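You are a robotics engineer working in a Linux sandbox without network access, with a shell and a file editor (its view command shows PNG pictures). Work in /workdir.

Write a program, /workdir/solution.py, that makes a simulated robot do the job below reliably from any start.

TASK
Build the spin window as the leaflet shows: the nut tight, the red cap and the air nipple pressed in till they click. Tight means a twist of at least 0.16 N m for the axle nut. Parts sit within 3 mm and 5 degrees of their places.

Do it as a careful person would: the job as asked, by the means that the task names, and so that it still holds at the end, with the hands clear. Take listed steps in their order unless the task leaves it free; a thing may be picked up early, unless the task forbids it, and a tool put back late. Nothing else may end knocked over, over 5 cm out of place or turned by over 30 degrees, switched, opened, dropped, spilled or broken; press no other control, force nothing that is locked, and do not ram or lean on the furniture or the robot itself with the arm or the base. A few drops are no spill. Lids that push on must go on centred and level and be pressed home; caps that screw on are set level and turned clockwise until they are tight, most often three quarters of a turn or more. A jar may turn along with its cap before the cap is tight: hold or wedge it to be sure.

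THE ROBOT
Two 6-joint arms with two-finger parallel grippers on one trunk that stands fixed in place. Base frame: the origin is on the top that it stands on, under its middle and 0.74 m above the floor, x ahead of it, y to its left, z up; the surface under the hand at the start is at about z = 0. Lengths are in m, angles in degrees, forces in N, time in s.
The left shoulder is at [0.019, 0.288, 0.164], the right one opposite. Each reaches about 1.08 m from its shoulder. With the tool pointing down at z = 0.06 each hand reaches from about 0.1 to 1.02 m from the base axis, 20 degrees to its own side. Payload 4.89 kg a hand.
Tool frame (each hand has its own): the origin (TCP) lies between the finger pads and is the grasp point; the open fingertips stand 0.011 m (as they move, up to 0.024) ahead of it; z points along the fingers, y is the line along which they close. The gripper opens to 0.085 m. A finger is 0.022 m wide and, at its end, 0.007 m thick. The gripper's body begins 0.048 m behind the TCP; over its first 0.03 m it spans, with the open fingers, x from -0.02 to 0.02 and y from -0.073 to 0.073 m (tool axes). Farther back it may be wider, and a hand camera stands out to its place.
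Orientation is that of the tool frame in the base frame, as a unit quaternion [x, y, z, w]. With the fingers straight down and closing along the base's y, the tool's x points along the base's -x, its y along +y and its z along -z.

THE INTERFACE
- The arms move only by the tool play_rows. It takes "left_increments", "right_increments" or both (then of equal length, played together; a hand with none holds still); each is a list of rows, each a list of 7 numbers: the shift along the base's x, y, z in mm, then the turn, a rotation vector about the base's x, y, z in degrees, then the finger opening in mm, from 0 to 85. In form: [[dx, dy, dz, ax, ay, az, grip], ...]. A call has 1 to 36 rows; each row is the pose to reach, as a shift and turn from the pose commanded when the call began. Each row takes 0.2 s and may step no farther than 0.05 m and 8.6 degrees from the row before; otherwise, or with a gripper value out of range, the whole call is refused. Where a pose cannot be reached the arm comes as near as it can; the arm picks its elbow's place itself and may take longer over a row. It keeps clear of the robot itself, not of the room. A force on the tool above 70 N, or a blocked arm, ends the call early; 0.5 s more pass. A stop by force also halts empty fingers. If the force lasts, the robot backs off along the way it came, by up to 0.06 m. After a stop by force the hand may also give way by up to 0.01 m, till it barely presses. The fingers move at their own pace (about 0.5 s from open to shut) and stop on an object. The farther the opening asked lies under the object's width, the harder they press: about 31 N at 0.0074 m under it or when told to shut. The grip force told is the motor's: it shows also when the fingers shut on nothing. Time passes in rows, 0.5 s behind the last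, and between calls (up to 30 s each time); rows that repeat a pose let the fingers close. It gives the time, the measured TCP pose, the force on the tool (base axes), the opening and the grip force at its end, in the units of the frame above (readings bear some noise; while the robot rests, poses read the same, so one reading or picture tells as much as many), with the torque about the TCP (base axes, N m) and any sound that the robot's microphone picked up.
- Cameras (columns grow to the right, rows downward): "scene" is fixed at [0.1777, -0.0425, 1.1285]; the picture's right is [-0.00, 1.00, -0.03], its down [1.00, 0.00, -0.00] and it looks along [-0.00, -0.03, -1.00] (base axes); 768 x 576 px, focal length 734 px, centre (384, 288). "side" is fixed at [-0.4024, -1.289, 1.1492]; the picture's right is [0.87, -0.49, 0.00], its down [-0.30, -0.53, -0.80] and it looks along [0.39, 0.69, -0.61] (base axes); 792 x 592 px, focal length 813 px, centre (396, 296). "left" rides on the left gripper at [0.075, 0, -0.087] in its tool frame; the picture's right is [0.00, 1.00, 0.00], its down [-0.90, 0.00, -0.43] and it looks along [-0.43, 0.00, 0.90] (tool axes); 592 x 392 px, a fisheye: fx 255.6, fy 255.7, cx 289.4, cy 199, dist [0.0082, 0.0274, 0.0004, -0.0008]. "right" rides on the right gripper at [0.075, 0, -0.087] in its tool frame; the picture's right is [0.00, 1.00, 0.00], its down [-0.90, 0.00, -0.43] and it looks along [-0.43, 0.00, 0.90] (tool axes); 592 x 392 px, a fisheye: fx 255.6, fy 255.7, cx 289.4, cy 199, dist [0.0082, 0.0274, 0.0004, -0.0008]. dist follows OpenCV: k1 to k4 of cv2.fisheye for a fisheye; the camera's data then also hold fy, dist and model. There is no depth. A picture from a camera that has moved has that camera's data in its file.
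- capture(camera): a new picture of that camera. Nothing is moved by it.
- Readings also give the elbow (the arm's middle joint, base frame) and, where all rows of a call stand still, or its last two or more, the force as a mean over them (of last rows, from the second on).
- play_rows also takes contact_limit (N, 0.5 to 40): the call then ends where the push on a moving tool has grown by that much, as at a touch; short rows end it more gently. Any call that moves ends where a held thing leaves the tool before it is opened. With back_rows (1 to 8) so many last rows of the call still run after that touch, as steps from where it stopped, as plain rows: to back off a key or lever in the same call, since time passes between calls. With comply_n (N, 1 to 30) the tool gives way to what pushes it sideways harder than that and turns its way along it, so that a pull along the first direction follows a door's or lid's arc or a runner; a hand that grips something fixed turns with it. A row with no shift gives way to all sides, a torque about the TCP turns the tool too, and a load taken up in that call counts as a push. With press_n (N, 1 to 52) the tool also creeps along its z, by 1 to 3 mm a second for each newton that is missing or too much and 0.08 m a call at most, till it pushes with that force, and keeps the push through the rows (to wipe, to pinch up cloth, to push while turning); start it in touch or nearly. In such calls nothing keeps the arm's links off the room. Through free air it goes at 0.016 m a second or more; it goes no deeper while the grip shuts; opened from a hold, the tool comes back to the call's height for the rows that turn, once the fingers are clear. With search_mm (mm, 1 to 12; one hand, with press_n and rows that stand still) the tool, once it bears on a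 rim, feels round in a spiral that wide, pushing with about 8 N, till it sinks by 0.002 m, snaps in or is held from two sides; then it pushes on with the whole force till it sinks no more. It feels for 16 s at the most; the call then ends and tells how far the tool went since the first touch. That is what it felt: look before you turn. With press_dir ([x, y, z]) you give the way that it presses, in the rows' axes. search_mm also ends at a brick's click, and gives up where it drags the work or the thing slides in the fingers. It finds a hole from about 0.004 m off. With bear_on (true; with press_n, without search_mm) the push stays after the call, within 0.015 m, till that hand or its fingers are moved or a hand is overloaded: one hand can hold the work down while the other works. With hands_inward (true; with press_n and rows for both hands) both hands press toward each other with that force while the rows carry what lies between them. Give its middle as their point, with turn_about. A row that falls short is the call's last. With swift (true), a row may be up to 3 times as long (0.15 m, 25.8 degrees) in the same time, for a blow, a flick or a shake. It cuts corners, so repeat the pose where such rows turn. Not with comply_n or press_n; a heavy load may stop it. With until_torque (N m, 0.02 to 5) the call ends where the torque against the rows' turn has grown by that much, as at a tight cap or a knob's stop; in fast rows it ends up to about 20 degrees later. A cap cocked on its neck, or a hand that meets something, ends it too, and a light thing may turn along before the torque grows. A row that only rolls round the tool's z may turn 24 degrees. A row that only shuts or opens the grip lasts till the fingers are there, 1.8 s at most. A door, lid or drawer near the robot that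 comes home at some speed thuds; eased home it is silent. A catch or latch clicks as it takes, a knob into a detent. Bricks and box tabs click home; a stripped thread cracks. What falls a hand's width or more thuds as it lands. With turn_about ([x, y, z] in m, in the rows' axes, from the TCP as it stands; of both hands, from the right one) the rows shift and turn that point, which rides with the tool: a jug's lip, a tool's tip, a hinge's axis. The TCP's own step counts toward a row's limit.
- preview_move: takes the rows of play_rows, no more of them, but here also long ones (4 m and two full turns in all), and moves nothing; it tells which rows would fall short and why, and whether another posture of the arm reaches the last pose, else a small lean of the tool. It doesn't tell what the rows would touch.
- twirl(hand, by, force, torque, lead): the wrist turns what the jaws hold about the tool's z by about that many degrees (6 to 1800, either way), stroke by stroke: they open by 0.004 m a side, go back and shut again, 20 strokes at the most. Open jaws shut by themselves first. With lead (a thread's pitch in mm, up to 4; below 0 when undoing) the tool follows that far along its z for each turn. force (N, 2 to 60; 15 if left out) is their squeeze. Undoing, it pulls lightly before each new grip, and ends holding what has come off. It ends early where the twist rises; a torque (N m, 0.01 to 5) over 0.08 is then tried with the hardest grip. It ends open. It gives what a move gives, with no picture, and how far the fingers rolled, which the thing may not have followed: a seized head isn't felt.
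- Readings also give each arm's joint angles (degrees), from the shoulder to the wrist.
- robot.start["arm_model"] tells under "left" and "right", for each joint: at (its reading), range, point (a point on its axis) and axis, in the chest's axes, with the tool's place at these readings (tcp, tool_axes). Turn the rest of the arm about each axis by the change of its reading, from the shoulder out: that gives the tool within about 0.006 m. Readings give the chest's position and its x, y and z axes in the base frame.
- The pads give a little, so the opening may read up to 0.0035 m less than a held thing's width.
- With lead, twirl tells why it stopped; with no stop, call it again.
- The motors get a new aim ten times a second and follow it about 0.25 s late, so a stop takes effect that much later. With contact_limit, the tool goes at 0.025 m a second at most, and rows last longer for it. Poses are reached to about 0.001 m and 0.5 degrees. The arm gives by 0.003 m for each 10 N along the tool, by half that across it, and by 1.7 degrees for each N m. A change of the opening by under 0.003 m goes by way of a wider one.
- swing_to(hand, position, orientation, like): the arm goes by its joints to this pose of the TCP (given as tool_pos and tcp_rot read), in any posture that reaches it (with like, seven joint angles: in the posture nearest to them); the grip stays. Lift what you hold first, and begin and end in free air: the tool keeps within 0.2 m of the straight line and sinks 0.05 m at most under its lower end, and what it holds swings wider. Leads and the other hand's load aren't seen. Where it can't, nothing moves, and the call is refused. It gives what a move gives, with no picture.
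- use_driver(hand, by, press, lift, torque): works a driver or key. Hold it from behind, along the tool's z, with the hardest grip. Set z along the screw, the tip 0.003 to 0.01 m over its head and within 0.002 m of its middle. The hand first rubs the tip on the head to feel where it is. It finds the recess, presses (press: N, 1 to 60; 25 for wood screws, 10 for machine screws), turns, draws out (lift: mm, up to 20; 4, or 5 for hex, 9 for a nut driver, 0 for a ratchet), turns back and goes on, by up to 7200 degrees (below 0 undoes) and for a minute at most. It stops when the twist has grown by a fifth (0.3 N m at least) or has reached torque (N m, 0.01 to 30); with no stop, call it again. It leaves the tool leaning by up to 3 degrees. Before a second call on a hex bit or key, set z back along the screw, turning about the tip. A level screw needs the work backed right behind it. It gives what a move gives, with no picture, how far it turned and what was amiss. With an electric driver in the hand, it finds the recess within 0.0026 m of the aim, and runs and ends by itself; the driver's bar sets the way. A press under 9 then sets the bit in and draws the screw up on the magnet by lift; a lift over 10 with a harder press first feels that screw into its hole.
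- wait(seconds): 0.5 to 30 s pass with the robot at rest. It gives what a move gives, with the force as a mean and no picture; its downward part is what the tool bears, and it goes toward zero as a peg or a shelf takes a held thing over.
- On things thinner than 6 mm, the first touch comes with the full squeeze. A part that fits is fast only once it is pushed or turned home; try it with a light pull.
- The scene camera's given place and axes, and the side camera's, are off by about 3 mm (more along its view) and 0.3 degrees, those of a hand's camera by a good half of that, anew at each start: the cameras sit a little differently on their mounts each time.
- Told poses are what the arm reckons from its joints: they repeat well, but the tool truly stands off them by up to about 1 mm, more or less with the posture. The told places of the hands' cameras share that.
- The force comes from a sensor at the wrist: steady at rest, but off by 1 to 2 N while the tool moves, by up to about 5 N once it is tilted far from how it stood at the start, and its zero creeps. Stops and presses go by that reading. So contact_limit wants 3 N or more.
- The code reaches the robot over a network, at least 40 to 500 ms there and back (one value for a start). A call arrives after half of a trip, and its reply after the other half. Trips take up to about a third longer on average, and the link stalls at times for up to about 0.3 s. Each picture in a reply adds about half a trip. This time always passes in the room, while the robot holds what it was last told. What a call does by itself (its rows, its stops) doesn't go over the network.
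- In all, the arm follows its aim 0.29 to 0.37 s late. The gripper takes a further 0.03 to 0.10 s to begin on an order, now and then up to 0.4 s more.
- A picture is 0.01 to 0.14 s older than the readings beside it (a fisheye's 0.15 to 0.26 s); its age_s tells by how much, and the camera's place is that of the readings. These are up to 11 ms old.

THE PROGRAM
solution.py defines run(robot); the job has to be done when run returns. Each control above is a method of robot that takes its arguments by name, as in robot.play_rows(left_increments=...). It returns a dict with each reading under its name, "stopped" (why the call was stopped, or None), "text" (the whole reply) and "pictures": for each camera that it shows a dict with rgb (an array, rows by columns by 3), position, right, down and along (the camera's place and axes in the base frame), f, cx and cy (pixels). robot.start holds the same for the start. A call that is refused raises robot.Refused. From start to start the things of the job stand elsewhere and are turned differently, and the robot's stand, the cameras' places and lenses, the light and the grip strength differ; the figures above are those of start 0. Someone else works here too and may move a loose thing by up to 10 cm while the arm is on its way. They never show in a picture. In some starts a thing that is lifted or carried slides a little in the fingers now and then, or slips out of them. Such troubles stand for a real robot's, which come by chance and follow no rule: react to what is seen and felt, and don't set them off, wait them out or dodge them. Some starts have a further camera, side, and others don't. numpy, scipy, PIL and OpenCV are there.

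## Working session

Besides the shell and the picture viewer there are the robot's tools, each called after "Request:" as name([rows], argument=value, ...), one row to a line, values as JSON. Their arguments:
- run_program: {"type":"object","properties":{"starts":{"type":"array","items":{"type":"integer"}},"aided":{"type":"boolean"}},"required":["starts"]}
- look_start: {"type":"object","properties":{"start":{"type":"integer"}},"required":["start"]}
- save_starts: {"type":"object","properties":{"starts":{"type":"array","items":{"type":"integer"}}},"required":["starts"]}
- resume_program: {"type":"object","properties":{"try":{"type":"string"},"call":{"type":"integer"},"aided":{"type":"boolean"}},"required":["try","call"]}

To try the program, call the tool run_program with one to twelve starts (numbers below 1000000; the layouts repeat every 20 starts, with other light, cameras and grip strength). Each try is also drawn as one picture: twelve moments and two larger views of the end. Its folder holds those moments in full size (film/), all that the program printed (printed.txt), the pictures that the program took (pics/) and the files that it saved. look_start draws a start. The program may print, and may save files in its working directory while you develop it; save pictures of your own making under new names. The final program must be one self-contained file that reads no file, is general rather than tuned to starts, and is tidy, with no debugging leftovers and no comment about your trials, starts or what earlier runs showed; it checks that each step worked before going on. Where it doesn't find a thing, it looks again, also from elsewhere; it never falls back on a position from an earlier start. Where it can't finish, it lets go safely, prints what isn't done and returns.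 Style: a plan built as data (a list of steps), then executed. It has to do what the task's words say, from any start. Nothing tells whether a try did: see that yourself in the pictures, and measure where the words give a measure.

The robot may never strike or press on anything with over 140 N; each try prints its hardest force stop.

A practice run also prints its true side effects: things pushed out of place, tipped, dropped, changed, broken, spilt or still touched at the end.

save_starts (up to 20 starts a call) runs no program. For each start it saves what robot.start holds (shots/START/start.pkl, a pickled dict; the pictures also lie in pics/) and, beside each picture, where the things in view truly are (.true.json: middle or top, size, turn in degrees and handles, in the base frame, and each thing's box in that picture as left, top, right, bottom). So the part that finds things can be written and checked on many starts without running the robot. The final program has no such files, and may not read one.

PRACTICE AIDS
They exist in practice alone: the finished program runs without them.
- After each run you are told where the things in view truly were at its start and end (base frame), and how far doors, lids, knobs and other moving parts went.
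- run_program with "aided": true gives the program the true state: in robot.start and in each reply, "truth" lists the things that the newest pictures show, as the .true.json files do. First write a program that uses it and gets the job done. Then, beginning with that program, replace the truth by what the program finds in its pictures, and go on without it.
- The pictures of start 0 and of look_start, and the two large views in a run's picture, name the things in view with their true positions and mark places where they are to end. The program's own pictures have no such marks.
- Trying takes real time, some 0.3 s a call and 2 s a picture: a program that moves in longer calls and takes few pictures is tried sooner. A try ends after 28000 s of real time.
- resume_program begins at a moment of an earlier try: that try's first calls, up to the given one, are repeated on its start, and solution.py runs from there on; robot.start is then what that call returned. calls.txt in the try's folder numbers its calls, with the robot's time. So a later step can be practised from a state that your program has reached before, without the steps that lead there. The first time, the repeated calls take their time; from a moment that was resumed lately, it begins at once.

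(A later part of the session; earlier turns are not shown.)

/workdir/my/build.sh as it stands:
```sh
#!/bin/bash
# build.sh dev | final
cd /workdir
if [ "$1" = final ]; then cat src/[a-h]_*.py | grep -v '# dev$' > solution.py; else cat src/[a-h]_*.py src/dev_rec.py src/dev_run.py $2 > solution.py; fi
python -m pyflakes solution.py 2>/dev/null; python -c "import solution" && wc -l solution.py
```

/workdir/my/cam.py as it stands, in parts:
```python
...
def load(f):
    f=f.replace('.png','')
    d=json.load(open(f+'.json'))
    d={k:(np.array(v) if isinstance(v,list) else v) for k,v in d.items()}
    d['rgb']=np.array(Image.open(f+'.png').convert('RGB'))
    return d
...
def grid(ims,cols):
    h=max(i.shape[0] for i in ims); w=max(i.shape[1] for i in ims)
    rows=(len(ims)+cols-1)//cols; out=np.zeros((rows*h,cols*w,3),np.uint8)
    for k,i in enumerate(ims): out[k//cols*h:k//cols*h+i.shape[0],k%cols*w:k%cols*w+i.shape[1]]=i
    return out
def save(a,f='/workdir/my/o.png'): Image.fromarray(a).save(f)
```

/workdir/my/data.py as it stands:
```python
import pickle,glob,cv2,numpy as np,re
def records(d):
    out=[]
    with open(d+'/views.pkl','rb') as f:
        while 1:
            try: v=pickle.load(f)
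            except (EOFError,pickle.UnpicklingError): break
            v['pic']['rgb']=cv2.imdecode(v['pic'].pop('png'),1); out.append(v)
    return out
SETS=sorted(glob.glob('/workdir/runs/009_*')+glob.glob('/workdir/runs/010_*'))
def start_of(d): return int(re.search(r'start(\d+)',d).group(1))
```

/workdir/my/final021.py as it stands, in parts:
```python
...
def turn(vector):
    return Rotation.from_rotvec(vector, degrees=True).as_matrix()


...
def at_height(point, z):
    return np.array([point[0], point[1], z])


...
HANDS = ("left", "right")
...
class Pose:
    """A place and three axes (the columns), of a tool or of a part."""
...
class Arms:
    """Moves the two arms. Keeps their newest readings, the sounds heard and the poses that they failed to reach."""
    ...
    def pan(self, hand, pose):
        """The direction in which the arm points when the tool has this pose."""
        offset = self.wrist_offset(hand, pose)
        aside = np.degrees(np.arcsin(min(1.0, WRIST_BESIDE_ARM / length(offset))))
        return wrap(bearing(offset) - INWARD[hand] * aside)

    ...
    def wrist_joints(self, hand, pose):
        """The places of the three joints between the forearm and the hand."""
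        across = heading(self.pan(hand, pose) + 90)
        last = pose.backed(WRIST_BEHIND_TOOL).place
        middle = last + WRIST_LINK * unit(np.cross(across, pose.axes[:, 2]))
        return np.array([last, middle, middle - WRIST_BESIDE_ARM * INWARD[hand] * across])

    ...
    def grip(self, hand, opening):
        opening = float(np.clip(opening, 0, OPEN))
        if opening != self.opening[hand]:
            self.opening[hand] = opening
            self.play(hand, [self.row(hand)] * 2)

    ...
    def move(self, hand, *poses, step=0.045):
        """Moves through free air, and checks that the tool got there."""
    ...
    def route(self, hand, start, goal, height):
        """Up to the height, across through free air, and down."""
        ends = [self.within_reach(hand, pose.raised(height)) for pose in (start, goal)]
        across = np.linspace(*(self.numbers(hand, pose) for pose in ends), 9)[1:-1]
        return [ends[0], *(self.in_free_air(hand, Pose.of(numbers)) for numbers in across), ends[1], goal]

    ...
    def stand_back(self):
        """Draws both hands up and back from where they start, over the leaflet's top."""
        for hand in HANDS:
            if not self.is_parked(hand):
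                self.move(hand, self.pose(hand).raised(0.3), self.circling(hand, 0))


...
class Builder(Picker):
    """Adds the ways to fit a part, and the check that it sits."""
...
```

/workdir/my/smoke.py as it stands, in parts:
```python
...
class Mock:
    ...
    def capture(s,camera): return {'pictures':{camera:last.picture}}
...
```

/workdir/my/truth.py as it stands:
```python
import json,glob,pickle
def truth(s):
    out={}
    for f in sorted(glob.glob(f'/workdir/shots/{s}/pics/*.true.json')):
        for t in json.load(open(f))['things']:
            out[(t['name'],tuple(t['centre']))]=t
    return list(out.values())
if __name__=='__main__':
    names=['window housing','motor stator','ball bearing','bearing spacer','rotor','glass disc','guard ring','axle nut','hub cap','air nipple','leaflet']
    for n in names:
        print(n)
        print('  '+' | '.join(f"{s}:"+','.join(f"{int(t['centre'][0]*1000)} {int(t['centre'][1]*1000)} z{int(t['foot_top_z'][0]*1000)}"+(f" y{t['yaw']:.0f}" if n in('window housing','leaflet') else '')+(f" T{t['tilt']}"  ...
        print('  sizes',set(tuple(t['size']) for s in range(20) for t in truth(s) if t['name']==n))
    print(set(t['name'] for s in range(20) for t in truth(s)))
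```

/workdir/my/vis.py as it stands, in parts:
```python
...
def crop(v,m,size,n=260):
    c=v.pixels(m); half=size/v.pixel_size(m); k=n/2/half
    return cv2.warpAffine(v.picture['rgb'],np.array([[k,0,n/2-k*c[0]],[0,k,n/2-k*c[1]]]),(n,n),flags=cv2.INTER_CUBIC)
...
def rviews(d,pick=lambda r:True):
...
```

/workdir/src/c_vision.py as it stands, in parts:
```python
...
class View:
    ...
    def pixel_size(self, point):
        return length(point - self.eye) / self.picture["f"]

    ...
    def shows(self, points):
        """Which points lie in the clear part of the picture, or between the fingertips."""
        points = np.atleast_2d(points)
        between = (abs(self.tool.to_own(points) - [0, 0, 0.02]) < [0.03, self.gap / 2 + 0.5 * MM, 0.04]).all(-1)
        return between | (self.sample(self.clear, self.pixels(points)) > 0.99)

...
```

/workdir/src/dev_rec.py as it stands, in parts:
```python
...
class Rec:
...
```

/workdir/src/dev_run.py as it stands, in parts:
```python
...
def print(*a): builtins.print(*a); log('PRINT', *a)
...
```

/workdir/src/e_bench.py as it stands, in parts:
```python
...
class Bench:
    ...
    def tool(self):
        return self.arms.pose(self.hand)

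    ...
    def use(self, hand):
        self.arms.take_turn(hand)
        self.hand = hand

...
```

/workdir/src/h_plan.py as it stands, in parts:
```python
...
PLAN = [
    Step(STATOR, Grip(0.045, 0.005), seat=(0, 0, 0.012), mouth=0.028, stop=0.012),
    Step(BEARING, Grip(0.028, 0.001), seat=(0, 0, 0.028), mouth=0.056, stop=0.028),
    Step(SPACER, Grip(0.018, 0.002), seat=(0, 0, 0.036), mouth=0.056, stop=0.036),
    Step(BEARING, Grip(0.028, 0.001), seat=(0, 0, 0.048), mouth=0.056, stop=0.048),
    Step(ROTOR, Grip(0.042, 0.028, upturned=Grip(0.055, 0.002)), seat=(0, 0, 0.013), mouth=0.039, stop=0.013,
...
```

```bash
cd /workdir; cat src/c_vision.py src/c_w_find.py; cat my/vis.py
```

```text
# ---------------------------------------------------------------- pictures

def ramp(values, low, high):
    return np.clip((values - low) / (high - low), 0, 1)


Tones = namedtuple("Tones", "warm pink light shade bustle")
COLOURS = {
    "red": lambda t: ramp(t.pink + t.warm, 0.6, 0.9) * ramp(t.pink, 0.15, 0.3),
    "seal": lambda t: ramp(t.pink, 0.1, 0.22) * ramp(t.pink + t.warm, 1.2, 0.9) * ramp(t.warm - t.pink, 0.15, 0.05),
    "motor": lambda t: np.max([ramp(t.warm + t.pink, 0.33, 0.45) * ramp(t.warm - t.pink, 0.05, 0.15),
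                               ramp(t.shade, 0.8, 0.6) * ramp(t.warm, -0.15, -0.05),
                               ramp(-t.pink, 0.35, 0.5) * ramp(abs(t.warm), 0.2, 0.12)], 0),
    "brass": lambda t: ramp(-t.pink, 0.15, 0.3) * np.maximum(ramp(t.light, 254, 245), ramp(-t.pink, 0.36, 0.45)),
    "blue": lambda t: ramp(-t.warm, 0.27, 0.38),
    "green": lambda t: ramp(-t.pink, 0.2, 0.35) * ramp(abs(t.warm), 0.25, 0.15),
    "glass": lambda t: ramp(-t.pink, 0.02, 0.08) * ramp(abs(t.warm), 0.2, 0.14),
    "steel": lambda t: np.maximum(ramp(abs(t.warm - 0.03), 0.16, 0.1) * ramp(t.bustle, 0.25, 0.45),
                                  0.6 * ramp(t.shade, 0.7, 0.5)),
    "black": lambda t: ramp(t.light, 160, 110) * ramp(abs(t.warm), 0.2, 0.12),
    "white": lambda t: ramp(t.light, 100, 140) * ramp(abs(t.warm - 0.03), 0.16, 0.1),
    "wood": lambda t: ramp(t.warm, 0.12, 0.17) * ramp(t.warm + t.pink, 0.45, 0.35) * ramp(t.shade, 0.6, 0.8),
    "board": lambda t: ramp(abs(t.warm + 0.2), 0.14, 0.1) * ramp(t.pink, 0.12, 0.08) * ramp(t.shade, 0.75, 0.9),
}


def gripper_boxes(gap, thickness=0.011):
    """Points on the fingers, on their links and on the gripper's body, box by box, in tool axes."""
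    tip, pad = fingertip(gap), gap / 2
    halves = [(0.011, pad, pad + 0.0075, tip - 0.038, tip),
              (0.011, pad, pad + thickness, tip - 0.038, tip - 0.006),
              (0.014, pad, pad + 0.030, tip - 0.058, tip - 0.036),
              (0.019, pad / 2, pad / 2 + 0.052, -0.078, tip - 0.052),
              (0.020, 0.0, 0.073, -0.078, -0.048)]
    return [box_points((-x, x), (side * y0, side * y1), (z0, z1)) for x, y0, y1, z0, z1 in halves for side in (-1, 1)]


def hand_points(gap):
    camera = box_points((0.02, 0.1), (-0.025, 0.025), (-0.125, -0.072))
    wrist = [circle(0.04, z, 0.02)[0] for z in (-0.08, -0.16, -0.24)]
    return np.concatenate([*gripper_boxes(gap), camera, *wrist])


class View:
    """A picture of a hand camera, with the tool's pose. The mount is the camera's in the tool."""

    def __init__(self, picture, tool_place, gap, mount):
        told = np.array([picture["right"], picture["down"], picture["along"]]).T
        self.tool = Pose(np.array(tool_place), Rotation.from_matrix(told @ CAMERA_AXES.T).as_matrix())
        self.picture, self.gap, self.mount = picture, gap, mount
        self.rgb = cv2.GaussianBlur(picture["rgb"].astype(np.float32), (0, 0), 0.7)

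    @property
    def eye(self):
        return self.tool.to_base(self.mount.place)

    def pixels(self, points):
        lens = self.picture
        own = self.tool.carrying(self.mount).to_own(points)
        aside = length(own[..., :2]) + 1e-12
        angle = np.minimum(np.arctan2(aside, own[..., 2]), 1.7)
        bent = angle * np.polyval([*lens["dist"][::-1], 1.0], angle ** 2)
        return own[..., :2] * (bent / aside)[..., None] * [lens["f"], lens["fy"]] + [lens["cx"], lens["cy"]]

    def pixel_size(self, point):
        return length(point - self.eye) / self.picture["f"]

    @cached_property
    def clear(self):
        """Where the picture shows the room: inside the lens's circle and beside the gripper."""
        lens = self.picture
        clear = np.zeros(self.rgb.shape[:2], np.uint8)
        cv2.circle(clear, (int(lens["cx"]), int(lens["cy"])), int(1.16 * lens["f"]), 1, -1)
        for box in gripper_boxes(self.gap, thickness=0.015):
            pixels = self.pixels(self.tool.to_base(box))
            cv2.fillConvexPoly(clear, cv2.convexHull(np.round(pixels).astype(np.int32)), 0)
        return cv2.erode(clear, np.ones((7, 7)), borderValue=0).astype(np.float32)

    @staticmethod
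    def sample(image, pixels):
        """The image at these pixels (rows of them, or one row); zero outside."""
        if pixels.size == 0:
            return np.zeros(pixels.shape[:-1] + image.shape[2:])
        grid = pixels.reshape(-1, *pixels.shape[-2:]).astype(np.float32)
        return cv2.remap(image, grid, None, cv2.INTER_LINEAR).reshape(pixels.shape[:-1] + image.shape[2:])

    def shows(self, points):
        """Which points lie in the clear part of the picture, or between the fingertips."""
        points = np.atleast_2d(points)
        between = (abs(self.tool.to_own(points) - [0, 0, 0.02]) < [0.03, self.gap / 2 + 0.5 * MM, 0.04]).all(-1)
        return between | (self.sample(self.clear, self.pixels(points)) > 0.99)

    def sees(self, points, screens):
        """Which points the picture shows with none of the screens in the way."""
        seen = self.shows(points)
        for screen in screens:
            seen[seen] = ~screen.hides(points[seen], self.eye)
        return seen

    @cached_property
    def grain(self):
        """The direction of the edge at each pixel, as cosine and sine of twice its angle."""
        across, down = (cv2.Sobel(self.rgb, cv2.CV_32F, *order, scale=1 / 8) for order in ((1, 0), (0, 1)))
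        xx, yy, xy = (across * across).sum(2), (down * down).sum(2), (across * down).sum(2)
        faint = (3 + 0.03 * self.rgb.max(2)) ** 2
        return np.stack([xx - yy, 2 * xy], -1) / (xx + yy + faint)[..., None]

    @cached_property
    def bustle(self):
        return cv2.GaussianBlur(length(self.grain), (0, 0), 3)

    def calm(self, points):
        """How free of edges (0 to 1) the picture is at these points."""
        return ramp(self.sample(self.bustle, self.pixels(points)), 0.3, 0.12)

    @cached_property
    def tones(self):
        """For each pixel: blue to orange, green to pink, brightness, that against its surroundings, and bustle."""
        red, green, blue = np.moveaxis(np.log(self.rgb + 6), -1, 0)
        light = self.rgb.max(2)
        around = cv2.morphologyEx(light, cv2.MORPH_CLOSE, np.ones((19, 19)))
        return np.dstack([(red - blue) / 2, red + blue - 2 * green, light, light / (around + 1), self.bustle])

    def paint(self, colour, points):
        """How much of the colour (0 to 1) the picture shows at these points."""
        return COLOURS[colour](Tones(*np.moveaxis(self.sample(self.tones, self.pixels(points)), -1, 0)))

    def outline(self, thing, screens=()):
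        """The visible edge points of a thing: places, pixels, normals and pixels per metre."""
        spacing = max(2 * self.pixel_size(thing.middle), min(thing.shape.radius, 0.04) / 15)
        points, tangents = thing.shape.outline(thing.pose.to_own(self.eye), spacing)
        points, tangents = thing.pose.to_base(points), tangents @ thing.pose.axes.T
        seen = self.sees(points, screens)
        points, tangents = points[seen], tangents[seen]
        pixels = self.pixels(points)
        slopes = (self.pixels(points[:, None] + 1e-4 * np.eye(3)) - pixels[:, None]) / 1e-4
        normals = unit(np.einsum("nk,nkp->np", tangents, slopes))[:, ::-1] * [1, -1]
        return Outline(points, pixels, normals, slopes)

    def agreement(self, outline, shifts=np.zeros((1, 3))):
        """For each shift of the thing: how well the picture's edges run along its outline."""
        x, y = outline.normals.T
        grain = self.sample(self.grain, outline.pixels + np.tensordot(shifts, outline.slopes, (1, 1)))
        return grain[..., 0] * (x * x - y * y) + grain[..., 1] * 2 * x * y

    def edge_offsets(self, outline, reach):
        """How many pixels off each outline point the picture's edge lies, and how sure that is."""
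        offsets = np.arange(-reach - 1, reach + 1.1, 0.5)
        pixels = outline.pixels[:, None] + offsets[:, None] * outline.normals[:, None]
        colours = self.sample(self.rgb, pixels)
        steepness = length(colours[:, 2:] - colours[:, :-2])
        before, here, after = steepness[:, :-2], steepness[:, 1:-1], steepness[:, 2:]
        x, y = outline.normals.T[..., None]
        grain = self.sample(self.grain, pixels[:, 2:-2])
        sure = ramp(grain[..., 0] * (x * x - y * y) + grain[..., 1] * 2 * x * y, 0.15, 0.8)
        sure = sure * (here >= before) * (here > after)
        offsets = offsets[2:-2] + 0.25 * np.clip((after - before) / (abs(2 * here - before - after) + 1e-6), -1, 1)
        best = np.argmax(sure * here ** 0.5 * np.exp(-(offsets / reach) ** 2), 1)
        return offsets[np.arange(len(best)), best], sure[np.arange(len(best)), best]


@dataclass
class Outline:
    points: np.ndarray
    pixels: np.ndarray
    normals: np.ndarray
    slopes: np.ndarray

    def levers(self, centre, axes):
        """How far each edge moves (pixels) for a millimetre along and a degree about each axis."""
        pushes = np.einsum("nkp,np->nk", self.slopes, self.normals)
        return np.c_[pushes @ axes * MM, np.radians(np.cross(self.points - centre, pushes) @ axes)]


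# ---------------------------------------------------------------- fitting shapes to pictures

def robust_step(levers, offsets, sure, play, gone):
    """The move that best explains the offsets, given its expected play and the way gone so far."""
    stiffness = 1 / np.square(play)
    step = np.zeros(len(play))
    for width in (3.0, 1.5, 1.0, 0.7):
        weights = sure / (1 + ((offsets - levers @ step) / width) ** 2) ** 2
        weighted = levers.T * weights
        step = np.linalg.solve(weighted @ levers + np.diag(stiffness), weighted @ offsets - stiffness * gone)
    return step


def fitted(thing, views, play, screens=(), axes=np.eye(3)):
    """The thing moved onto the edges in the views. play: in mm along and degrees about the axes."""
    gone = np.zeros(6)
    for reach in (3, 3, 2, 1.5, 1.5):
        outlines = [(view, view.outline(thing, screens)) for view in views]
        found = [(outline.levers(thing.middle, axes), *view.edge_offsets(outline, reach))
                 for view, outline in outlines]
        step = robust_step(*joined(found), play, gone)
        gone += step
        thing = thing.moved(axes @ step[:3] * MM, axes @ step[3:])
    agreements = np.hstack([view.agreement(view.outline(thing, screens)) for view in views])
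    thing.match, thing.extent = agreements.sum() / (agreements.size + 5), agreements.size
    return thing


def slid(thing, views, reach, screens=(), ways=np.eye(3)[:2]):
    """The thing slid along these ways to where the views agree with it best; in doubt, the least far."""
    step = 1.6 * min(view.pixel_size(thing.middle) for view in views)
    steps = np.arange(-round(reach / step), round(reach / step) + 1) * step
    shifts = np.stack(np.meshgrid(*[steps] * len(ways)), -1).reshape(-1, len(ways)) @ ways
    agreements = np.hstack([view.agreement(view.outline(thing, screens), shifts) for view in views])
    matches = agreements.sum(1) / (agreements.shape[1] + 5) - 0.5 * length(shifts)
    thing = thing.moved(shifts[matches.argmax()])
    thing.match = matches.max()
    return thing


ON_BENCH = (20, 20, 0.01, 0.01, 0.01, 20)
NEAR_BENCH = (20, 20, 5, 0.01, 0.01, 20)


def calibrated(housing, views):
    """Corrects the camera's mount till its views from several sides agree; gives the housing if they do."""
    mount = views[0].mount
    mount.place, mount.axes = CAMERA_PLACE, CAMERA_AXES
    singles = [fitted(slid(housing, [view], 0.012), [view], NEAR_BENCH) for view in views]
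    equations = np.vstack([np.c_[np.eye(3)[:, :2], -view.tool.axes] for view in views])
    rough = np.linalg.lstsq(equations, np.concatenate([single.foot for single in singles]), rcond=None)[0]
    housing = Thing(HOUSING, Pose(at_height(rough, 0), singles[0].pose.axes))
    mount.place, gone = mount.place + rough[2:], np.zeros(12)
    for reach in (3, 2, 1.5, 1.5):
        outlines = [(view, view.outline(housing)) for view in views]
        found = [(np.c_[outline.levers(housing.middle, np.eye(3)), -outline.levers(view.eye, view.tool.axes)],
                  *view.edge_offsets(outline, reach)) for view, outline in outlines]
        step = robust_step(*joined(found), (*ON_BENCH, 2, 2, 2, 0.3, 0.3, 0.3), gone)
        gone += step
        housing = housing.moved(step[:3] * MM, step[3:6])
        mount.place, mount.axes = mount.place + step[6:9] * MM, turn(step[9:]) @ mount.axes
    fits = [fitted(housing, [view], ON_BENCH) for view in views]
    agreed = all(fit.match > HOUSING.looks.match and length(fit.foot - housing.foot) < 0.6 * MM for fit in fits)
    return housing if agreed else None


# ---------------------------------------------------------------- finding things

CELL = 0.004
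BENCH = np.stack(np.meshgrid(np.arange(-0.12, 0.66, CELL), np.arange(-0.76, 0.76, CELL), 0.0), -1)[:, :, 0]
BOARD = 0.008
PEDESTAL = 0.014


class Relief:
    """What else covers the bench: the boards, and at the back the leaflet and other big things, which rise steeply."""

    def __init__(self, views):
        wood, board = (np.max([view.shows(BENCH) * view.paint(colour, BENCH) for view in views], 0) > 0.5
                       for colour in ("wood", "board"))
        covered = ndimage.grey_opening(~ndimage.grey_opening(wood, 4), 13)
        back = ndimage.binary_propagation(covered & (BENCH[..., 0] > 0.6), mask=covered & (BENCH[..., 0] > 0.43))
        self.heights = np.minimum(1.5 * CELL * back.cumsum(1), 0.27)
        self.heights = np.maximum(self.heights, BOARD * ndimage.grey_opening(covered & board, 3))

    def skyline(self, points, margin):
        near = points[:, None] + box_points((-margin, margin), (-margin, margin), (0, 0))
        columns, rows, _ = np.round((near - BENCH[0, 0]) / CELL).astype(int).T
        return self.heights.take(np.ravel_multi_index((rows, columns), self.heights.shape, mode="clip")).max(0)


def hints(shape, colour, views, ground):
    """Places where the views show a patch of the colour and of the shape's size, the plainest first."""
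    cells = BENCH + UP * (shape.middle[2] + ground)
    steps = np.arange(-int(1.8 * shape.size / CELL), int(1.8 * shape.size / CELL) + 1) * CELL
    radii = np.hypot(*np.meshgrid(steps, steps))
    inside = (radii < shape.radius + CELL / 2) & (radii > 0.8 * shape.radius if shape is RING else True)
    around = ~inside & (radii < steps[-1])
    total, weight = np.zeros(cells.shape[:2]), np.full(cells.shape[:2], 0.3)
    for view in views:
        seen = view.shows(cells).astype(np.float32)
        layers = np.dstack([seen * view.paint(colour, cells), seen])
        (patch, shown), (margin, margin_shown) = (np.moveaxis(cv2.filter2D(layers, -1, kernel / kernel.sum()), -1, 0)
                                                  for kernel in (inside, around))
        trust = shown ** 2 * (0.3 / length(cells - view.eye)) ** 3
        total += trust * (patch / (shown + 1e-3) - margin / (margin_shown + 1e-3))
        weight += trust
    contrast = total / weight
    peaks = (contrast == ndimage.maximum_filter(contrast, max(7, int(shape.radius / CELL)))) & (contrast > 0.04)
    return cells[peaks][np.argsort(-contrast[peaks])]


def nearest_views(views, place, count=3):
    showing = [view for view in views if view.shows(place)[0]]
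    return sorted(showing, key=lambda view: view.pixel_size(place))[:count]


def colour_share(thing, views, screens=()):
    """How much of the thing's picture has its colour."""
    shares = [np.zeros(5)]
    for view in views:
        points = thing.pose.to_base(thing.shape.surface(thing.pose.to_own(view.eye)))
        shares.append(view.paint(thing.shape.looks.colour, points[view.sees(points, screens)]))
    return np.concatenate(shares).mean()


def postures(shape, place, tilt, grounds):
    """The part at a place, tilted by the angle to all sides, on each of the grounds."""
    count = 1 + round(29 * np.sin(np.radians(tilt)))
    axes = [turn(tilt * way) @ UP for way in heading(np.arange(count) * 360 / count)]
    return [Thing.resting(shape, place, axis, ground) for axis in axes for ground in grounds]


def best(things):
    return max(things, key=lambda thing: thing.match)


def leading(things, count):
    return sorted(things, key=lambda thing: -thing.match)[:count]


def level_fit(guesses, views, screens):
    guesses = leading([slid(guess, views, 0.012, screens) for guess in guesses], 3)
    return best([fitted(guess, views, (3, 3, 0.1, 0.01, 0.01, 0.01), screens) for guess in guesses])


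def free_fit(guesses, views, screens):
    """Sifts the guesses by single views, slides them along the line of sight till all views agree, and fits them."""
    reach = np.clip(0.6 * guesses[0].shape.size, 0.012, 0.024)
    guesses = [slid(guess, views, 0.03, screens, [unit(view.eye - guess.middle)]) for view in views[:2]
               for guess in leading([slid(guess, [view], reach) for guess in guesses], 4)]
    for count in (3, 1):
        guesses = [fitted(guess, views, (3, 3, 3, 5, 5, 5), screens) for guess in leading(guesses, count)]
    return guesses[0]


def least_match(thing):
    """The match from which a thing counts as seen; lying on its side, it shows fainter edges."""
    return thing.shape.looks.match * (0.8 + 0.2 * thing.axis[2] ** 2)


def is_other_way_up(part, views, screens):
    """Whether the views show the underside's colour on what is taken for the top, or miss it on the underside."""
    evidence = [0.0]
    for view in views:
        facing = unit(view.eye - part.middle) @ part.axis
        face = part.pose.to_base(circle(0.8 * part.shape.radius, part.shape.height * (facing > 0), 0.003)[0])
        evidence.append(facing * (view.paint(part.shape.looks.underside, face[view.sees(face, screens)]) - 0.5))
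    return np.hstack(evidence).mean() > 0.02


def is_shown(thing, views, screens=(), leniency=1.0):
    """Whether the views bear the thing out, by its edges and by its colours."""
    return (thing.match > leniency * least_match(thing)
            and colour_share(thing, views, screens) > leniency * thing.shape.looks.share
            and not (thing.shape.looks.underside and is_other_way_up(thing, views, screens)))


def readings(shape, place, views, tilts, grounds, screens, leniency):
    """The ways in which the views could show the part near the place, the likeliest first; level is favoured."""
    level = level_fit(postures(shape, place, 0, grounds), views, screens)
    props = {grounds[0], 0.0 if shape in WIDE else grounds[0]}
    askew = [free_fit(postures(shape, place, tilt, props), views, screens) for tilt in tilts]
    dev_seen(level, best(askew or [level]), views, screens)  # dev
    shown = [part for part in (level, free_fit([level], views, screens), *askew)
             if is_shown(part, views, screens, leniency)
             and part.extent > sum(len(view.outline(part).points) for view in views) / 2]
    return sorted(shown, key=lambda part: (least_match(part) - part.match - 0.05 * (part is level)) * part.extent)


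def riding(housing, fixtures):
    """The things that are fixed to the housing, in the base frame."""
    return [Thing(thing.shape, housing.pose.carrying(thing.pose)) for thing in fixtures]


def find_housing(views, fixtures):
    """Finds the widest circle round the axle first, and then how the plate is turned about it."""
    covers = [thing for thing in fixtures if thing.shape in WIDE]
    widest = covers[-1] if covers else Thing(CUP, ORIGIN)
    for place in hints(widest.shape, widest.shape.looks.colour, views, widest.foot[2])[:4]:
        starts = at_height(place, 0) + box_points((-0.052, 0.052), (-0.052, 0.052), (0, 0))
        for view in nearest_views(views, place) or views:
            circles = [slid(widest.moved(start), [view], 0.027) for start in starts]
            axle = at_height(best([slid(guess, [view], 0.005) for guess in circles]).foot, 0)
            plates = [Thing(HOUSING, Pose(axle, turn(UP * yaw))) for yaw in range(0, 360, 3)]
            housing = best([slid(plate, [view], 0.002) for plate in plates])
            housing = fitted(housing, [view], NEAR_BENCH, riding(housing, fixtures))
            if is_shown(housing, [view], riding(housing, fixtures)):
                return housing.moved(-housing.foot[2] * UP)
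    return None
import sys,os; sys.path.insert(0,'/workdir/my')
os.environ['OMP_NUM_THREADS']='1'; os.environ['OPENBLAS_NUM_THREADS']='1'
import glob,time,pickle
for f in sorted(glob.glob('/workdir/src/[a-h]_*.py')): exec(compile(open(f).read(),f,'exec'))
from data import *
from cam import grid,save
from truth import truth
np.set_printoptions(precision=2,suppress=True,linewidth=200)
SH={s.name:s for s in (STATOR,BEARING,SPACER,ROTOR,DISC,NUT,CAP,RING,NIPPLE)}
def mkviews(d):
    mounts={h:Pose(CAMERA_PLACE.copy(),CAMERA_AXES.copy()) for h in HANDS}; out=[]
    for r in records(d):
        h=r['hand']
        if h not in HANDS: continue
        v=View(r['pic'],r['reading'][h+'_tool_pos'],r['reading'][h+'_finger_gap'],mounts[h]); v.tag=r['tag']; v.hand=h; v.truth=r['truth']; v.n=r['n']; out.append(v)
    return out
def true_housing(ts):
    t=[t for t in ts if t['name']=='window housing'][0]; R=turn(UP*t['yaw'])
    return Thing(HOUSING,Pose(at_height(np.array(t['centre'])-R@HOUSING.middle,0),R))
def calib(V):
    out={}
    for h in HANDS:
        vs=[v for v in V if v.hand==h and v.tag=='calib']
        H=true_housing(vs[-1].truth); vs=[v for v in vs if length(true_housing(v.truth).foot-H.foot)<0.003]
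        out[h]=(calibrated(H,vs),H,vs)
    return out
def draw(v,things,n=260,half=None,screens=(),centre=None):
    t=things[0]; m=t.middle if centre is None else centre
    c=v.pixels(m); half=half or t.shape.size*1.25/v.pixel_size(m); k=n/2/half
    im=cv2.warpAffine(v.picture['rgb'],np.array([[k,0,n/2-k*c[0]],[0,k,n/2-k*c[1]]]),(n,n),flags=cv2.INTER_CUBIC)
    for t,col in zip(things,[(0,255,0),(255,0,255),(0,255,255)]*9):
        for p in (v.outline(t,screens).pixels-c)*k+n/2: cv2.circle(im,(int(round(p[0])),int(round(p[1]))),1 if n>300 else 0,col,-1)
    return im
def cviews(d):
    V=mkviews(d); M=pickle.load(open('/workdir/my/mounts.pkl','rb'))[d]
    for v in V: v.mount.place,v.mount.axes=M[v.hand]
    return V
def true_thing(t):
    s=SH[t['name']]; T=Thing(s,Pose(np.array(t['centre'])-s.middle,np.eye(3))); T.t=t; return T
def nearest_true(v,name):
    ts=[t for t in v.truth if t['name']==name]
    return true_thing(min(ts,key=lambda t:length(np.array(t['centre'])-v.tool.place))) if ts else None
def crop(v,m,size,n=260):
    c=v.pixels(m); half=size/v.pixel_size(m); k=n/2/half
    return cv2.warpAffine(v.picture['rgb'],np.array([[k,0,n/2-k*c[0]],[0,k,n/2-k*c[1]]]),(n,n),flags=cv2.INTER_CUBIC)
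SH['window housing']=HOUSING
def gt(d):
    out=[]
    for n,p,a,m,ns in pickle.load(open('/workdir/my/gt.pkl','rb'))[d]:
        T=Thing(SH[n],Pose(p,a),m); T.ns=ns; out.append(T)
    return out
def rviews(d,pick=lambda r:True):
    out=[]
    mk=lambda t:None if t is None else Thing(SH[t[0]],Pose(t[1],t[2]))
    for r in records(d if d.startswith('/') else '/workdir/runs/'+d):
        h=r['hand']
        if h not in HANDS or not pick(r): continue
        s=r['state']; v=View(r['pic'],r['reading'][h+'_tool_pos'],r['reading'][h+'_finger_gap'],Pose(*s['mount'])); v.tag=r['tag']; v.hand=h; v.truth=r['truth']; v.n=r['n']; v.gap=r['reading'][h+'_finger_gap']
        v.held=mk(s['held']); v.housing=mk(s['housing']); v.fixtures=[mk(t) for t in s['fixtures']]; v.loose=[mk(t) for t in s['loose']]
        v.carried=v.held and Thing(v.held.shape,v.tool.carrying(v.held.pose)); out.append(v)
    return out
def masked(v):
    e=cv2.morphologyEx(v.clear,cv2.MORPH_GRADIENT,np.ones((2,2)))>0; v.picture['rgb']=v.picture['rgb'].copy(); v.picture['rgb'][e]=(255,0,255); return v

def desc(t): return t and f'{t.shape.name[-6:]} mid {(t.middle*1000).round(1)} tilt {t.tilt:.0f} m {t.match:.2f}'
SEEN=[]
def dev_seen(level,askew,views,screens): SEEN.append((level,askew,colour_share(level,views,screens),colour_share(askew,views,screens)))
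def bench(v):
    B=Builder.__new__(Builder); B.housing,B.fixtures,B.loose=v.housing,list(v.fixtures),list(v.loose); B.hand=v.hand; B.mirages=[]; B.seat=PLAN[min(len(v.fixtures),9)].seat; return B
_REL={}
def bench(v,run=None):
    B=Builder.__new__(Builder); B.housing,B.fixtures,B.loose=v.housing,list(v.fixtures),list(v.loose); B.hand=v.hand; B.mirages=[]; B.seat=PLAN[min(len(v.fixtures),9)].seat; B.furniture=CAMERA_STAND; B.plan=PLAN; B.foiled=[]
    if run and run not in _REL: _REL[run]=Relief(rviews(run,lambda r:r['tag']=='survey'))
    if not run: _REL[run]=Relief.__new__(Relief); _REL[run].heights=np.zeros(BENCH.shape[:2])
    B.relief=_REL[run]; return B
```

```bash
cd /workdir/my; cat > /tmp/t.py <<'E'
import sys; sys.path.insert(0,'/workdir/my')
from vis import *
V=rviews('026_start215',lambda r:385<r['n']<396)
v=V[-1]; print(v.n, v.tool.place)
ax=turn([0,2.8,2.4])@turn([77.0,125.4,146.7])@v.tool.axes
p=Pose(np.array([.1422,-.2357,.063]),ax)
print(ax, p.lean, p.yaw)
A=Arms.__new__(Arms); A.base={'left':np.array([.06,.42,0]),'right':np.array([.06,-.42,0])}
import pickle
s=pickle.load(open(glob.glob('/workdir/shots/*/start.pkl')[0],'rb'))
for h in HANDS: print(h, np.array(s['arm_model'][h]['point'])+s['chest position'], s['arm_model'][h]['axis'], s['arm_model'][h]['at'])
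A.base={h:at_height(np.array(s['arm_model'][h]['point'][0])+s['chest position'],0) for h in HANDS}
print(A.base, A.pan('left',p), A.wrist_joints('left',p))
for t in v.truth: print(t['name'],t['centre'],t.get('size'))
E
python /tmp/t.py
```

```text
390 [0.27 0.16 0.1 ]
[[-0.09 -0.98 -0.14]
 [-0.57  0.17 -0.8 ]
 [ 0.81  0.01 -0.58]] [-53.6    9.66   0.  ] 80.26918357158229
left [[0.06 0.42 0.16]
 [0.01 0.29 0.16]
 [0.01 0.29 0.16]
 [0.15 0.37 0.58]
 [0.51 0.22 0.56]
 [0.47 0.1  0.56]
 [0.56 0.07 0.46]] [[0.0, 0.0, -1.0], [0.3882, 0.9216, 0.0], [0.0, 0.0, 0.0], [0.3882, 0.9216, 0.0], [-0.3882, -0.9216, 0.0], [0.9216, -0.3882, 0.0013], [-0.001, 0.0008, 1.0]] [22.84, 14.25, 0.0, 78.78, 93.1, 89.98, 22.89]
right [[ 0.06 -0.42  0.16]
 [ 0.11 -0.29  0.16]
 [ 0.11 -0.29  0.16]
 [ 0.06 -0.41  0.59]
 [ 0.42 -0.55  0.5 ]
 [ 0.46 -0.44  0.5 ]
 [ 0.56 -0.47  0.4 ]] [[0.0, 0.0, 1.0], [0.3719, 0.9283, 0.0], [0.0, 0.0, 0.0], [0.3719, 0.9283, 0.0], [-0.3719, -0.9283, 0.0], [-0.9283, 0.3719, -0.0003], [0.0004, 0.0004, -1.0]] [-21.83, -0.19, 0.0, 103.59, 103.42, 89.97, -21.81]
{'left': array([0.06, 0.42, 0.  ]), 'right': array([ 0.06, -0.42,  0.  ])} -60.32278868889283 [[ 0.18 -0.04  0.2 ]
 [ 0.14  0.02  0.13]
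 [ 0.25  0.08  0.13]]
window housing [0.276, -0.006, 0.036] [0.19, 0.14, 0.072]
motor stator [0.273, 0.013, 0.019] [0.046, 0.046, 0.014]
ball bearing [0.273, 0.013, 0.032] [0.028, 0.028, 0.008]
bearing spacer [0.273, 0.013, 0.042] [0.018, 0.018, 0.012]
ball bearing [0.273, 0.013, 0.052] [0.028, 0.028, 0.008]
rotor [0.222, 0.127, 0.028] [0.055, 0.055, 0.054]
glass disc [0.349, -0.201, 0.022] [0.107, 0.107, 0.015]
guard ring [0.321, -0.421, 0.02] [0.134, 0.134, 0.024]
axle nut [0.433, 0.029, 0.016] [0.03, 0.03, 0.032]
hub cap [0.1, -0.054, 0.009] [0.036, 0.036, 0.018]
air nipple [0.379, 0.131, 0.021] [0.016, 0.014, 0.042]
motor board [0.305, 0.235, 0.011] [0.2, 0.24, 0.022]
leaflet [0.599, 0.041, 0.133] [0.42, 0.193, 0.265]
grey t-shirt [0.564, 0.402, 0.054] None
glass board [0.299, -0.279, 0.01] [0.28, 0.24, 0.019]
```

View /workdir/start0/pics/000_side.png

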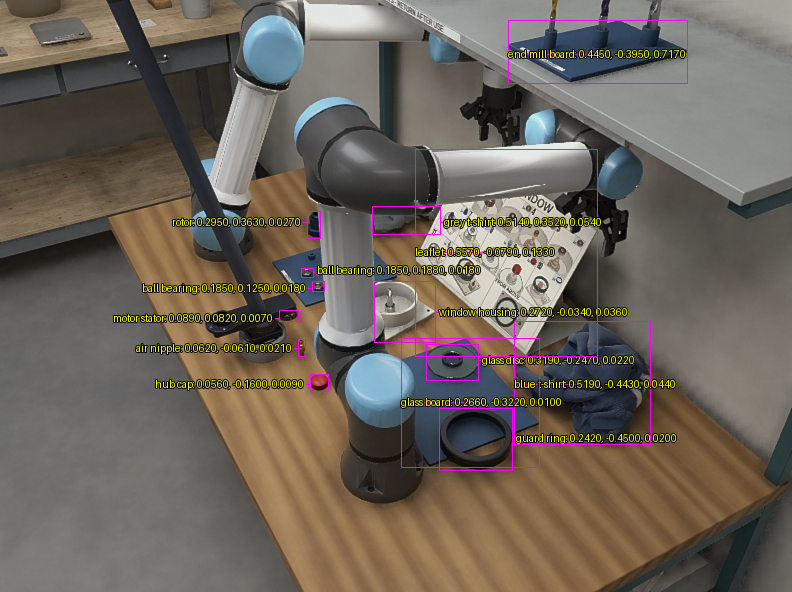

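```bash
cd /workdir; cat > /tmp/exp.py <<'E'

def run(robot):
    b = Builder(Rec(robot), PLAN)
    b.arms.stand_back(); b.use('left')
    ax = np.array([[-0.09,-0.98,-0.14],[-0.57,0.17,-0.8],[0.81,0.01,-0.58]]); ax = Rotation.from_matrix(ax).as_matrix()
    p = Pose(np.array([.1422,-.2357,.075]), ax)
    b.arms.grip('left', 0.042)
    b.arms.move('left', *b.arms.route('left', b.tool, p, 0.2))
    print(b.arms.reading['text'])
    print(b.arms.wrist_joints('left', b.tool))
    from PIL import Image
    for c in ('scene', 'side'):
        try: Image.fromarray(robot.capture(camera=c)['pictures'][c]['rgb']).save(f'my_{c}.png')
        except Exception as e: print(e)
E
my/build.sh dev /tmp/exp.py; grep -m3 "TRUE window" runs/026_start215/log.txt; ls runs/026_start215/film
```

```text
1801 solution.py
      TRUE window housing [276.0, -6.0, 36.0] [0.0, 0.072] tilt 0 yaw -81.0
00_0s.png
01_34s.png
02_86s.png
03_157s.png
04_222s.png
05_307s.png
06_478s.png
07_668s.png
08_830s.png
09_978s.png
10_1208s.png
11_1373s.png
```

Request:
run_program(starts=[215], aided=true)

```text
start 215: the program ran to its end; ended at 20 s after 8 calls; force stops 0; side effects: none; picture: runs/027_start215/film.png
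truly, at the start (base frame, m): window housing middle [0.276, -0.006, 0.036], turned -81.0 degrees; motor stator middle [0.365, 0.334, 0.015], turned -54.0 degrees; ball bearing middle [0.235, 0.175, 0.018], turned -90.0 degrees; bearing spacer middle [0.305, 0.175, 0.02], turned -90.0 degrees; ball bearing middle [0.235, 0.238, 0.018], turned -90.0 degrees; rotor middle [0.242, 0.329, 0.035], turned -177.0 degrees; glass disc middle [0.349, -0.201, 0.022], turned -90.0 degrees; guard ring middle [0.321, -0.421, 0.02], turned 25.0 degrees; axle nut middle [0.433, 0.029, 0.016], turned -36.0 degrees; hub cap middle [0.1, -0.054, 0.009], turned 49.0 degrees; air nipple middle [0.379, 0.131, 0.021], turned -13.0 degrees; grey t-shirt middle [0.564, 0.402, 0.054], its own corners (two of the hem, then the upper outer ends) [[0.535, 0.314, 0.002], [0.553, 0.362, 0.001], [0.626, 0.299, 0.017], [0.607, 0.329, 0.005]], the middle of its top edge [0.569, 0.431, 0.098], 10% lying open; leaflet middle [0.599, 0.041, 0.133], turned -90.0 degrees; blue t-shirt middle [0.569, -0.393, 0.044], its own corners (two of the hem, then the upper outer ends) [[0.568, -0.27, 0.002], [0.576, -0.412, 0.001], [0.473, -0.292, 0.001], [0.626, -0.322, 0.001]], the middle of its top edge [0.535, -0.53, 0.005], 13% lying open; motor board middle [0.305, 0.235, 0.011], turned -90.0 degrees; glass board middle [0.299, -0.279, 0.01], turned -90.0 degrees
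truly, at the end (base frame, m): window housing middle [0.276, -0.006, 0.036], turned -81.0 degrees; motor stator middle [0.365, 0.334, 0.015], turned -54.0 degrees; ball bearing middle [0.235, 0.175, 0.018], turned -90.0 degrees; bearing spacer middle [0.305, 0.175, 0.02], turned -90.0 degrees; ball bearing middle [0.235, 0.238, 0.018], turned -90.0 degrees; rotor middle [0.242, 0.329, 0.035], turned -177.0 degrees; glass disc middle [0.349, -0.201, 0.022], turned -90.0 degrees; guard ring middle [0.321, -0.421, 0.02], turned 25.0 degrees; axle nut middle [0.433, 0.029, 0.016], turned -36.0 degrees; hub cap middle [0.1, -0.054, 0.009], turned 49.0 degrees; air nipple middle [0.379, 0.131, 0.021], turned -13.0 degrees; glass board middle [0.299, -0.279, 0.01], turned -90.0 degrees
clock: 18.9
left_tool_pos: [0.1424, -0.2355, 0.0759]
left_tcp_rot: [-0.574, 0.68, -0.291, -0.353]
left_force: [0.2, -0.5, 0.5]
left_wrist_torque: [0.12, 0.03, 0.0]
left_finger_gap: 0.042
left_finger_force: 0.1
left_joint angles: [59.4, 35.5, 0.0, 123.3, 205.4, 57.9, 153.9]
left_elbow: [0.1798, 0.204, 0.51]
right_tool_pos: [-0.3807, -0.6956, 0.271]
right_tcp_rot: [0.898, 0.441, 0.0, -0.003]
right_force: [0.1, -0.2, 0.3]
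right_wrist_torque: [0.04, 0.02, 0.01]
right_finger_gap: 0.0851
right_finger_force: 0.0
right_joint angles: [-162.8, 2.4, 0.0, 98.7, 101.2, 90.3, -35.1]
right_elbow: [0.0451, -0.432, 0.5889]
left joints allow a turn about the tool's z of: [330.0, -20.0]
chest position: [-0.0001, -0.0001, 0.1639]
chest axes: [[1.0, 0.0, 0.0], [0.0, 1.0, 0.0], [0.0, 0.0, 1.0]]
[[ 0.18 -0.04  0.22]
 [ 0.14  0.02  0.14]
 [ 0.25  0.08  0.14]]
```

```bash
cd /workdir; ls runs/027_start215; python -c "
from PIL import Image
import os
ims=[Image.open(f'runs/027_start215/my_{c}.png') for c in ('scene','side') if os.path.exists(f'runs/027_start215/my_{c}.png')]
W=Image.new('RGB',(sum(i.width for i in ims),600)); x=0
for i in ims: W.paste(i,(x,0)); x+=i.width
W.save('my/o.png')"
```

```text
calls.txt
film
film.png
log.txt
my_scene.png
my_side.png
pics
printed.txt
solution.py
```

View /workdir/my/o.png

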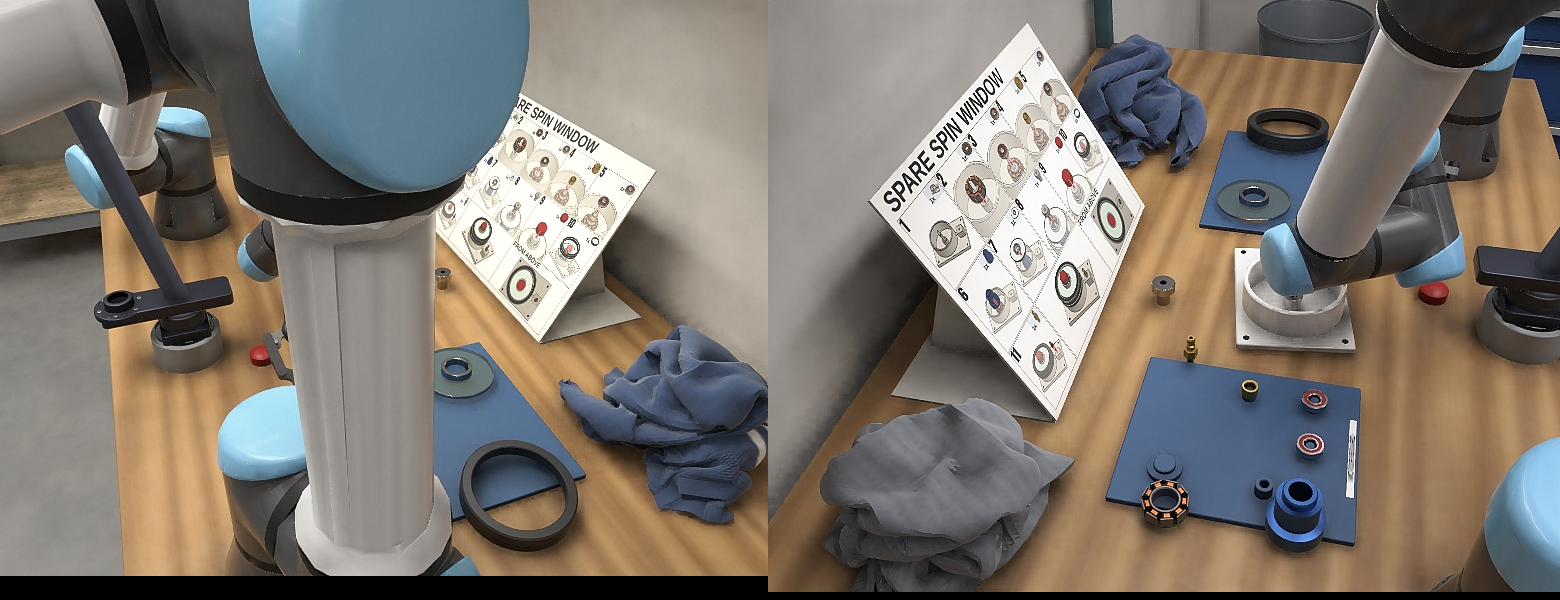

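```bash
cd /workdir; grep -n -E "<search|<update_part|TRUE motor stator|TRUE bearing spacer|^bearing spacer" runs/026_start214/log.txt | cut -c1-150; cat > /tmp/t.py <<'E'
import sys; sys.path.insert(0,'/workdir/my')
from vis import *
V=rviews('026_start214',lambda r:r['n']>100)
p=np.array([.295,.17,.015])
W=sorted([v for v in V if v.shows(p)[0]],key=lambda v:v.pixel_size(p))
W=W[:3]+W[8:40:10]
print([v.n for v in W])
save(grid([crop(v,p,0.05) for v in W],4))
E
python /tmp/t.py
```

```text
10:      TRUE motor stator [296.0, 271.0, 15.0] [0.008, 0.022] tilt 0 yaw -169.0
12:      TRUE bearing spacer [292.0, 173.0, 20.0] [0.014, 0.026] tilt 0 yaw -89.0
151:bearing spacer foot [292.45 172.69  14.  ] tilt 0.0 m 0.75
176:   <update_part motor stator foot [296.08 270.96   7.98] tilt 0.0 m 0.73
185:    <update_part motor stator foot [296.06 270.91   7.97] tilt 0.0 m 0.72
212:      TRUE motor stator [295.0, 170.0, 15.0] [0.008, 0.022] tilt 0 yaw -168.0
213:      TRUE bearing spacer [293.0, 172.0, 20.0] [0.014, 0.026] tilt 0 yaw -88.0
442:    <search motor stator foot [-28.16   6.94  24.6 ] tilt 120.3 m 0.45 
538:    <search motor stator foot [ 285.54 -452.92   29.23] tilt 77.1 m 0.36 
694:    <search motor stator foot [-14.59  15.55  25.95] tilt 98.7 m 0.50 
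774:    <search motor stator foot [ 283.54 -453.09   29.03] tilt 77.4 m 0.37 
944:    <search motor stator foot [-3.12 36.81 22.1 ] tilt 91.3 m 0.57 
1153:    <search motor stator foot [-14.92  15.44  24.73] tilt 98.1 m 0.50 
[412, 117, 113, 855, 711, 719, 761]
```

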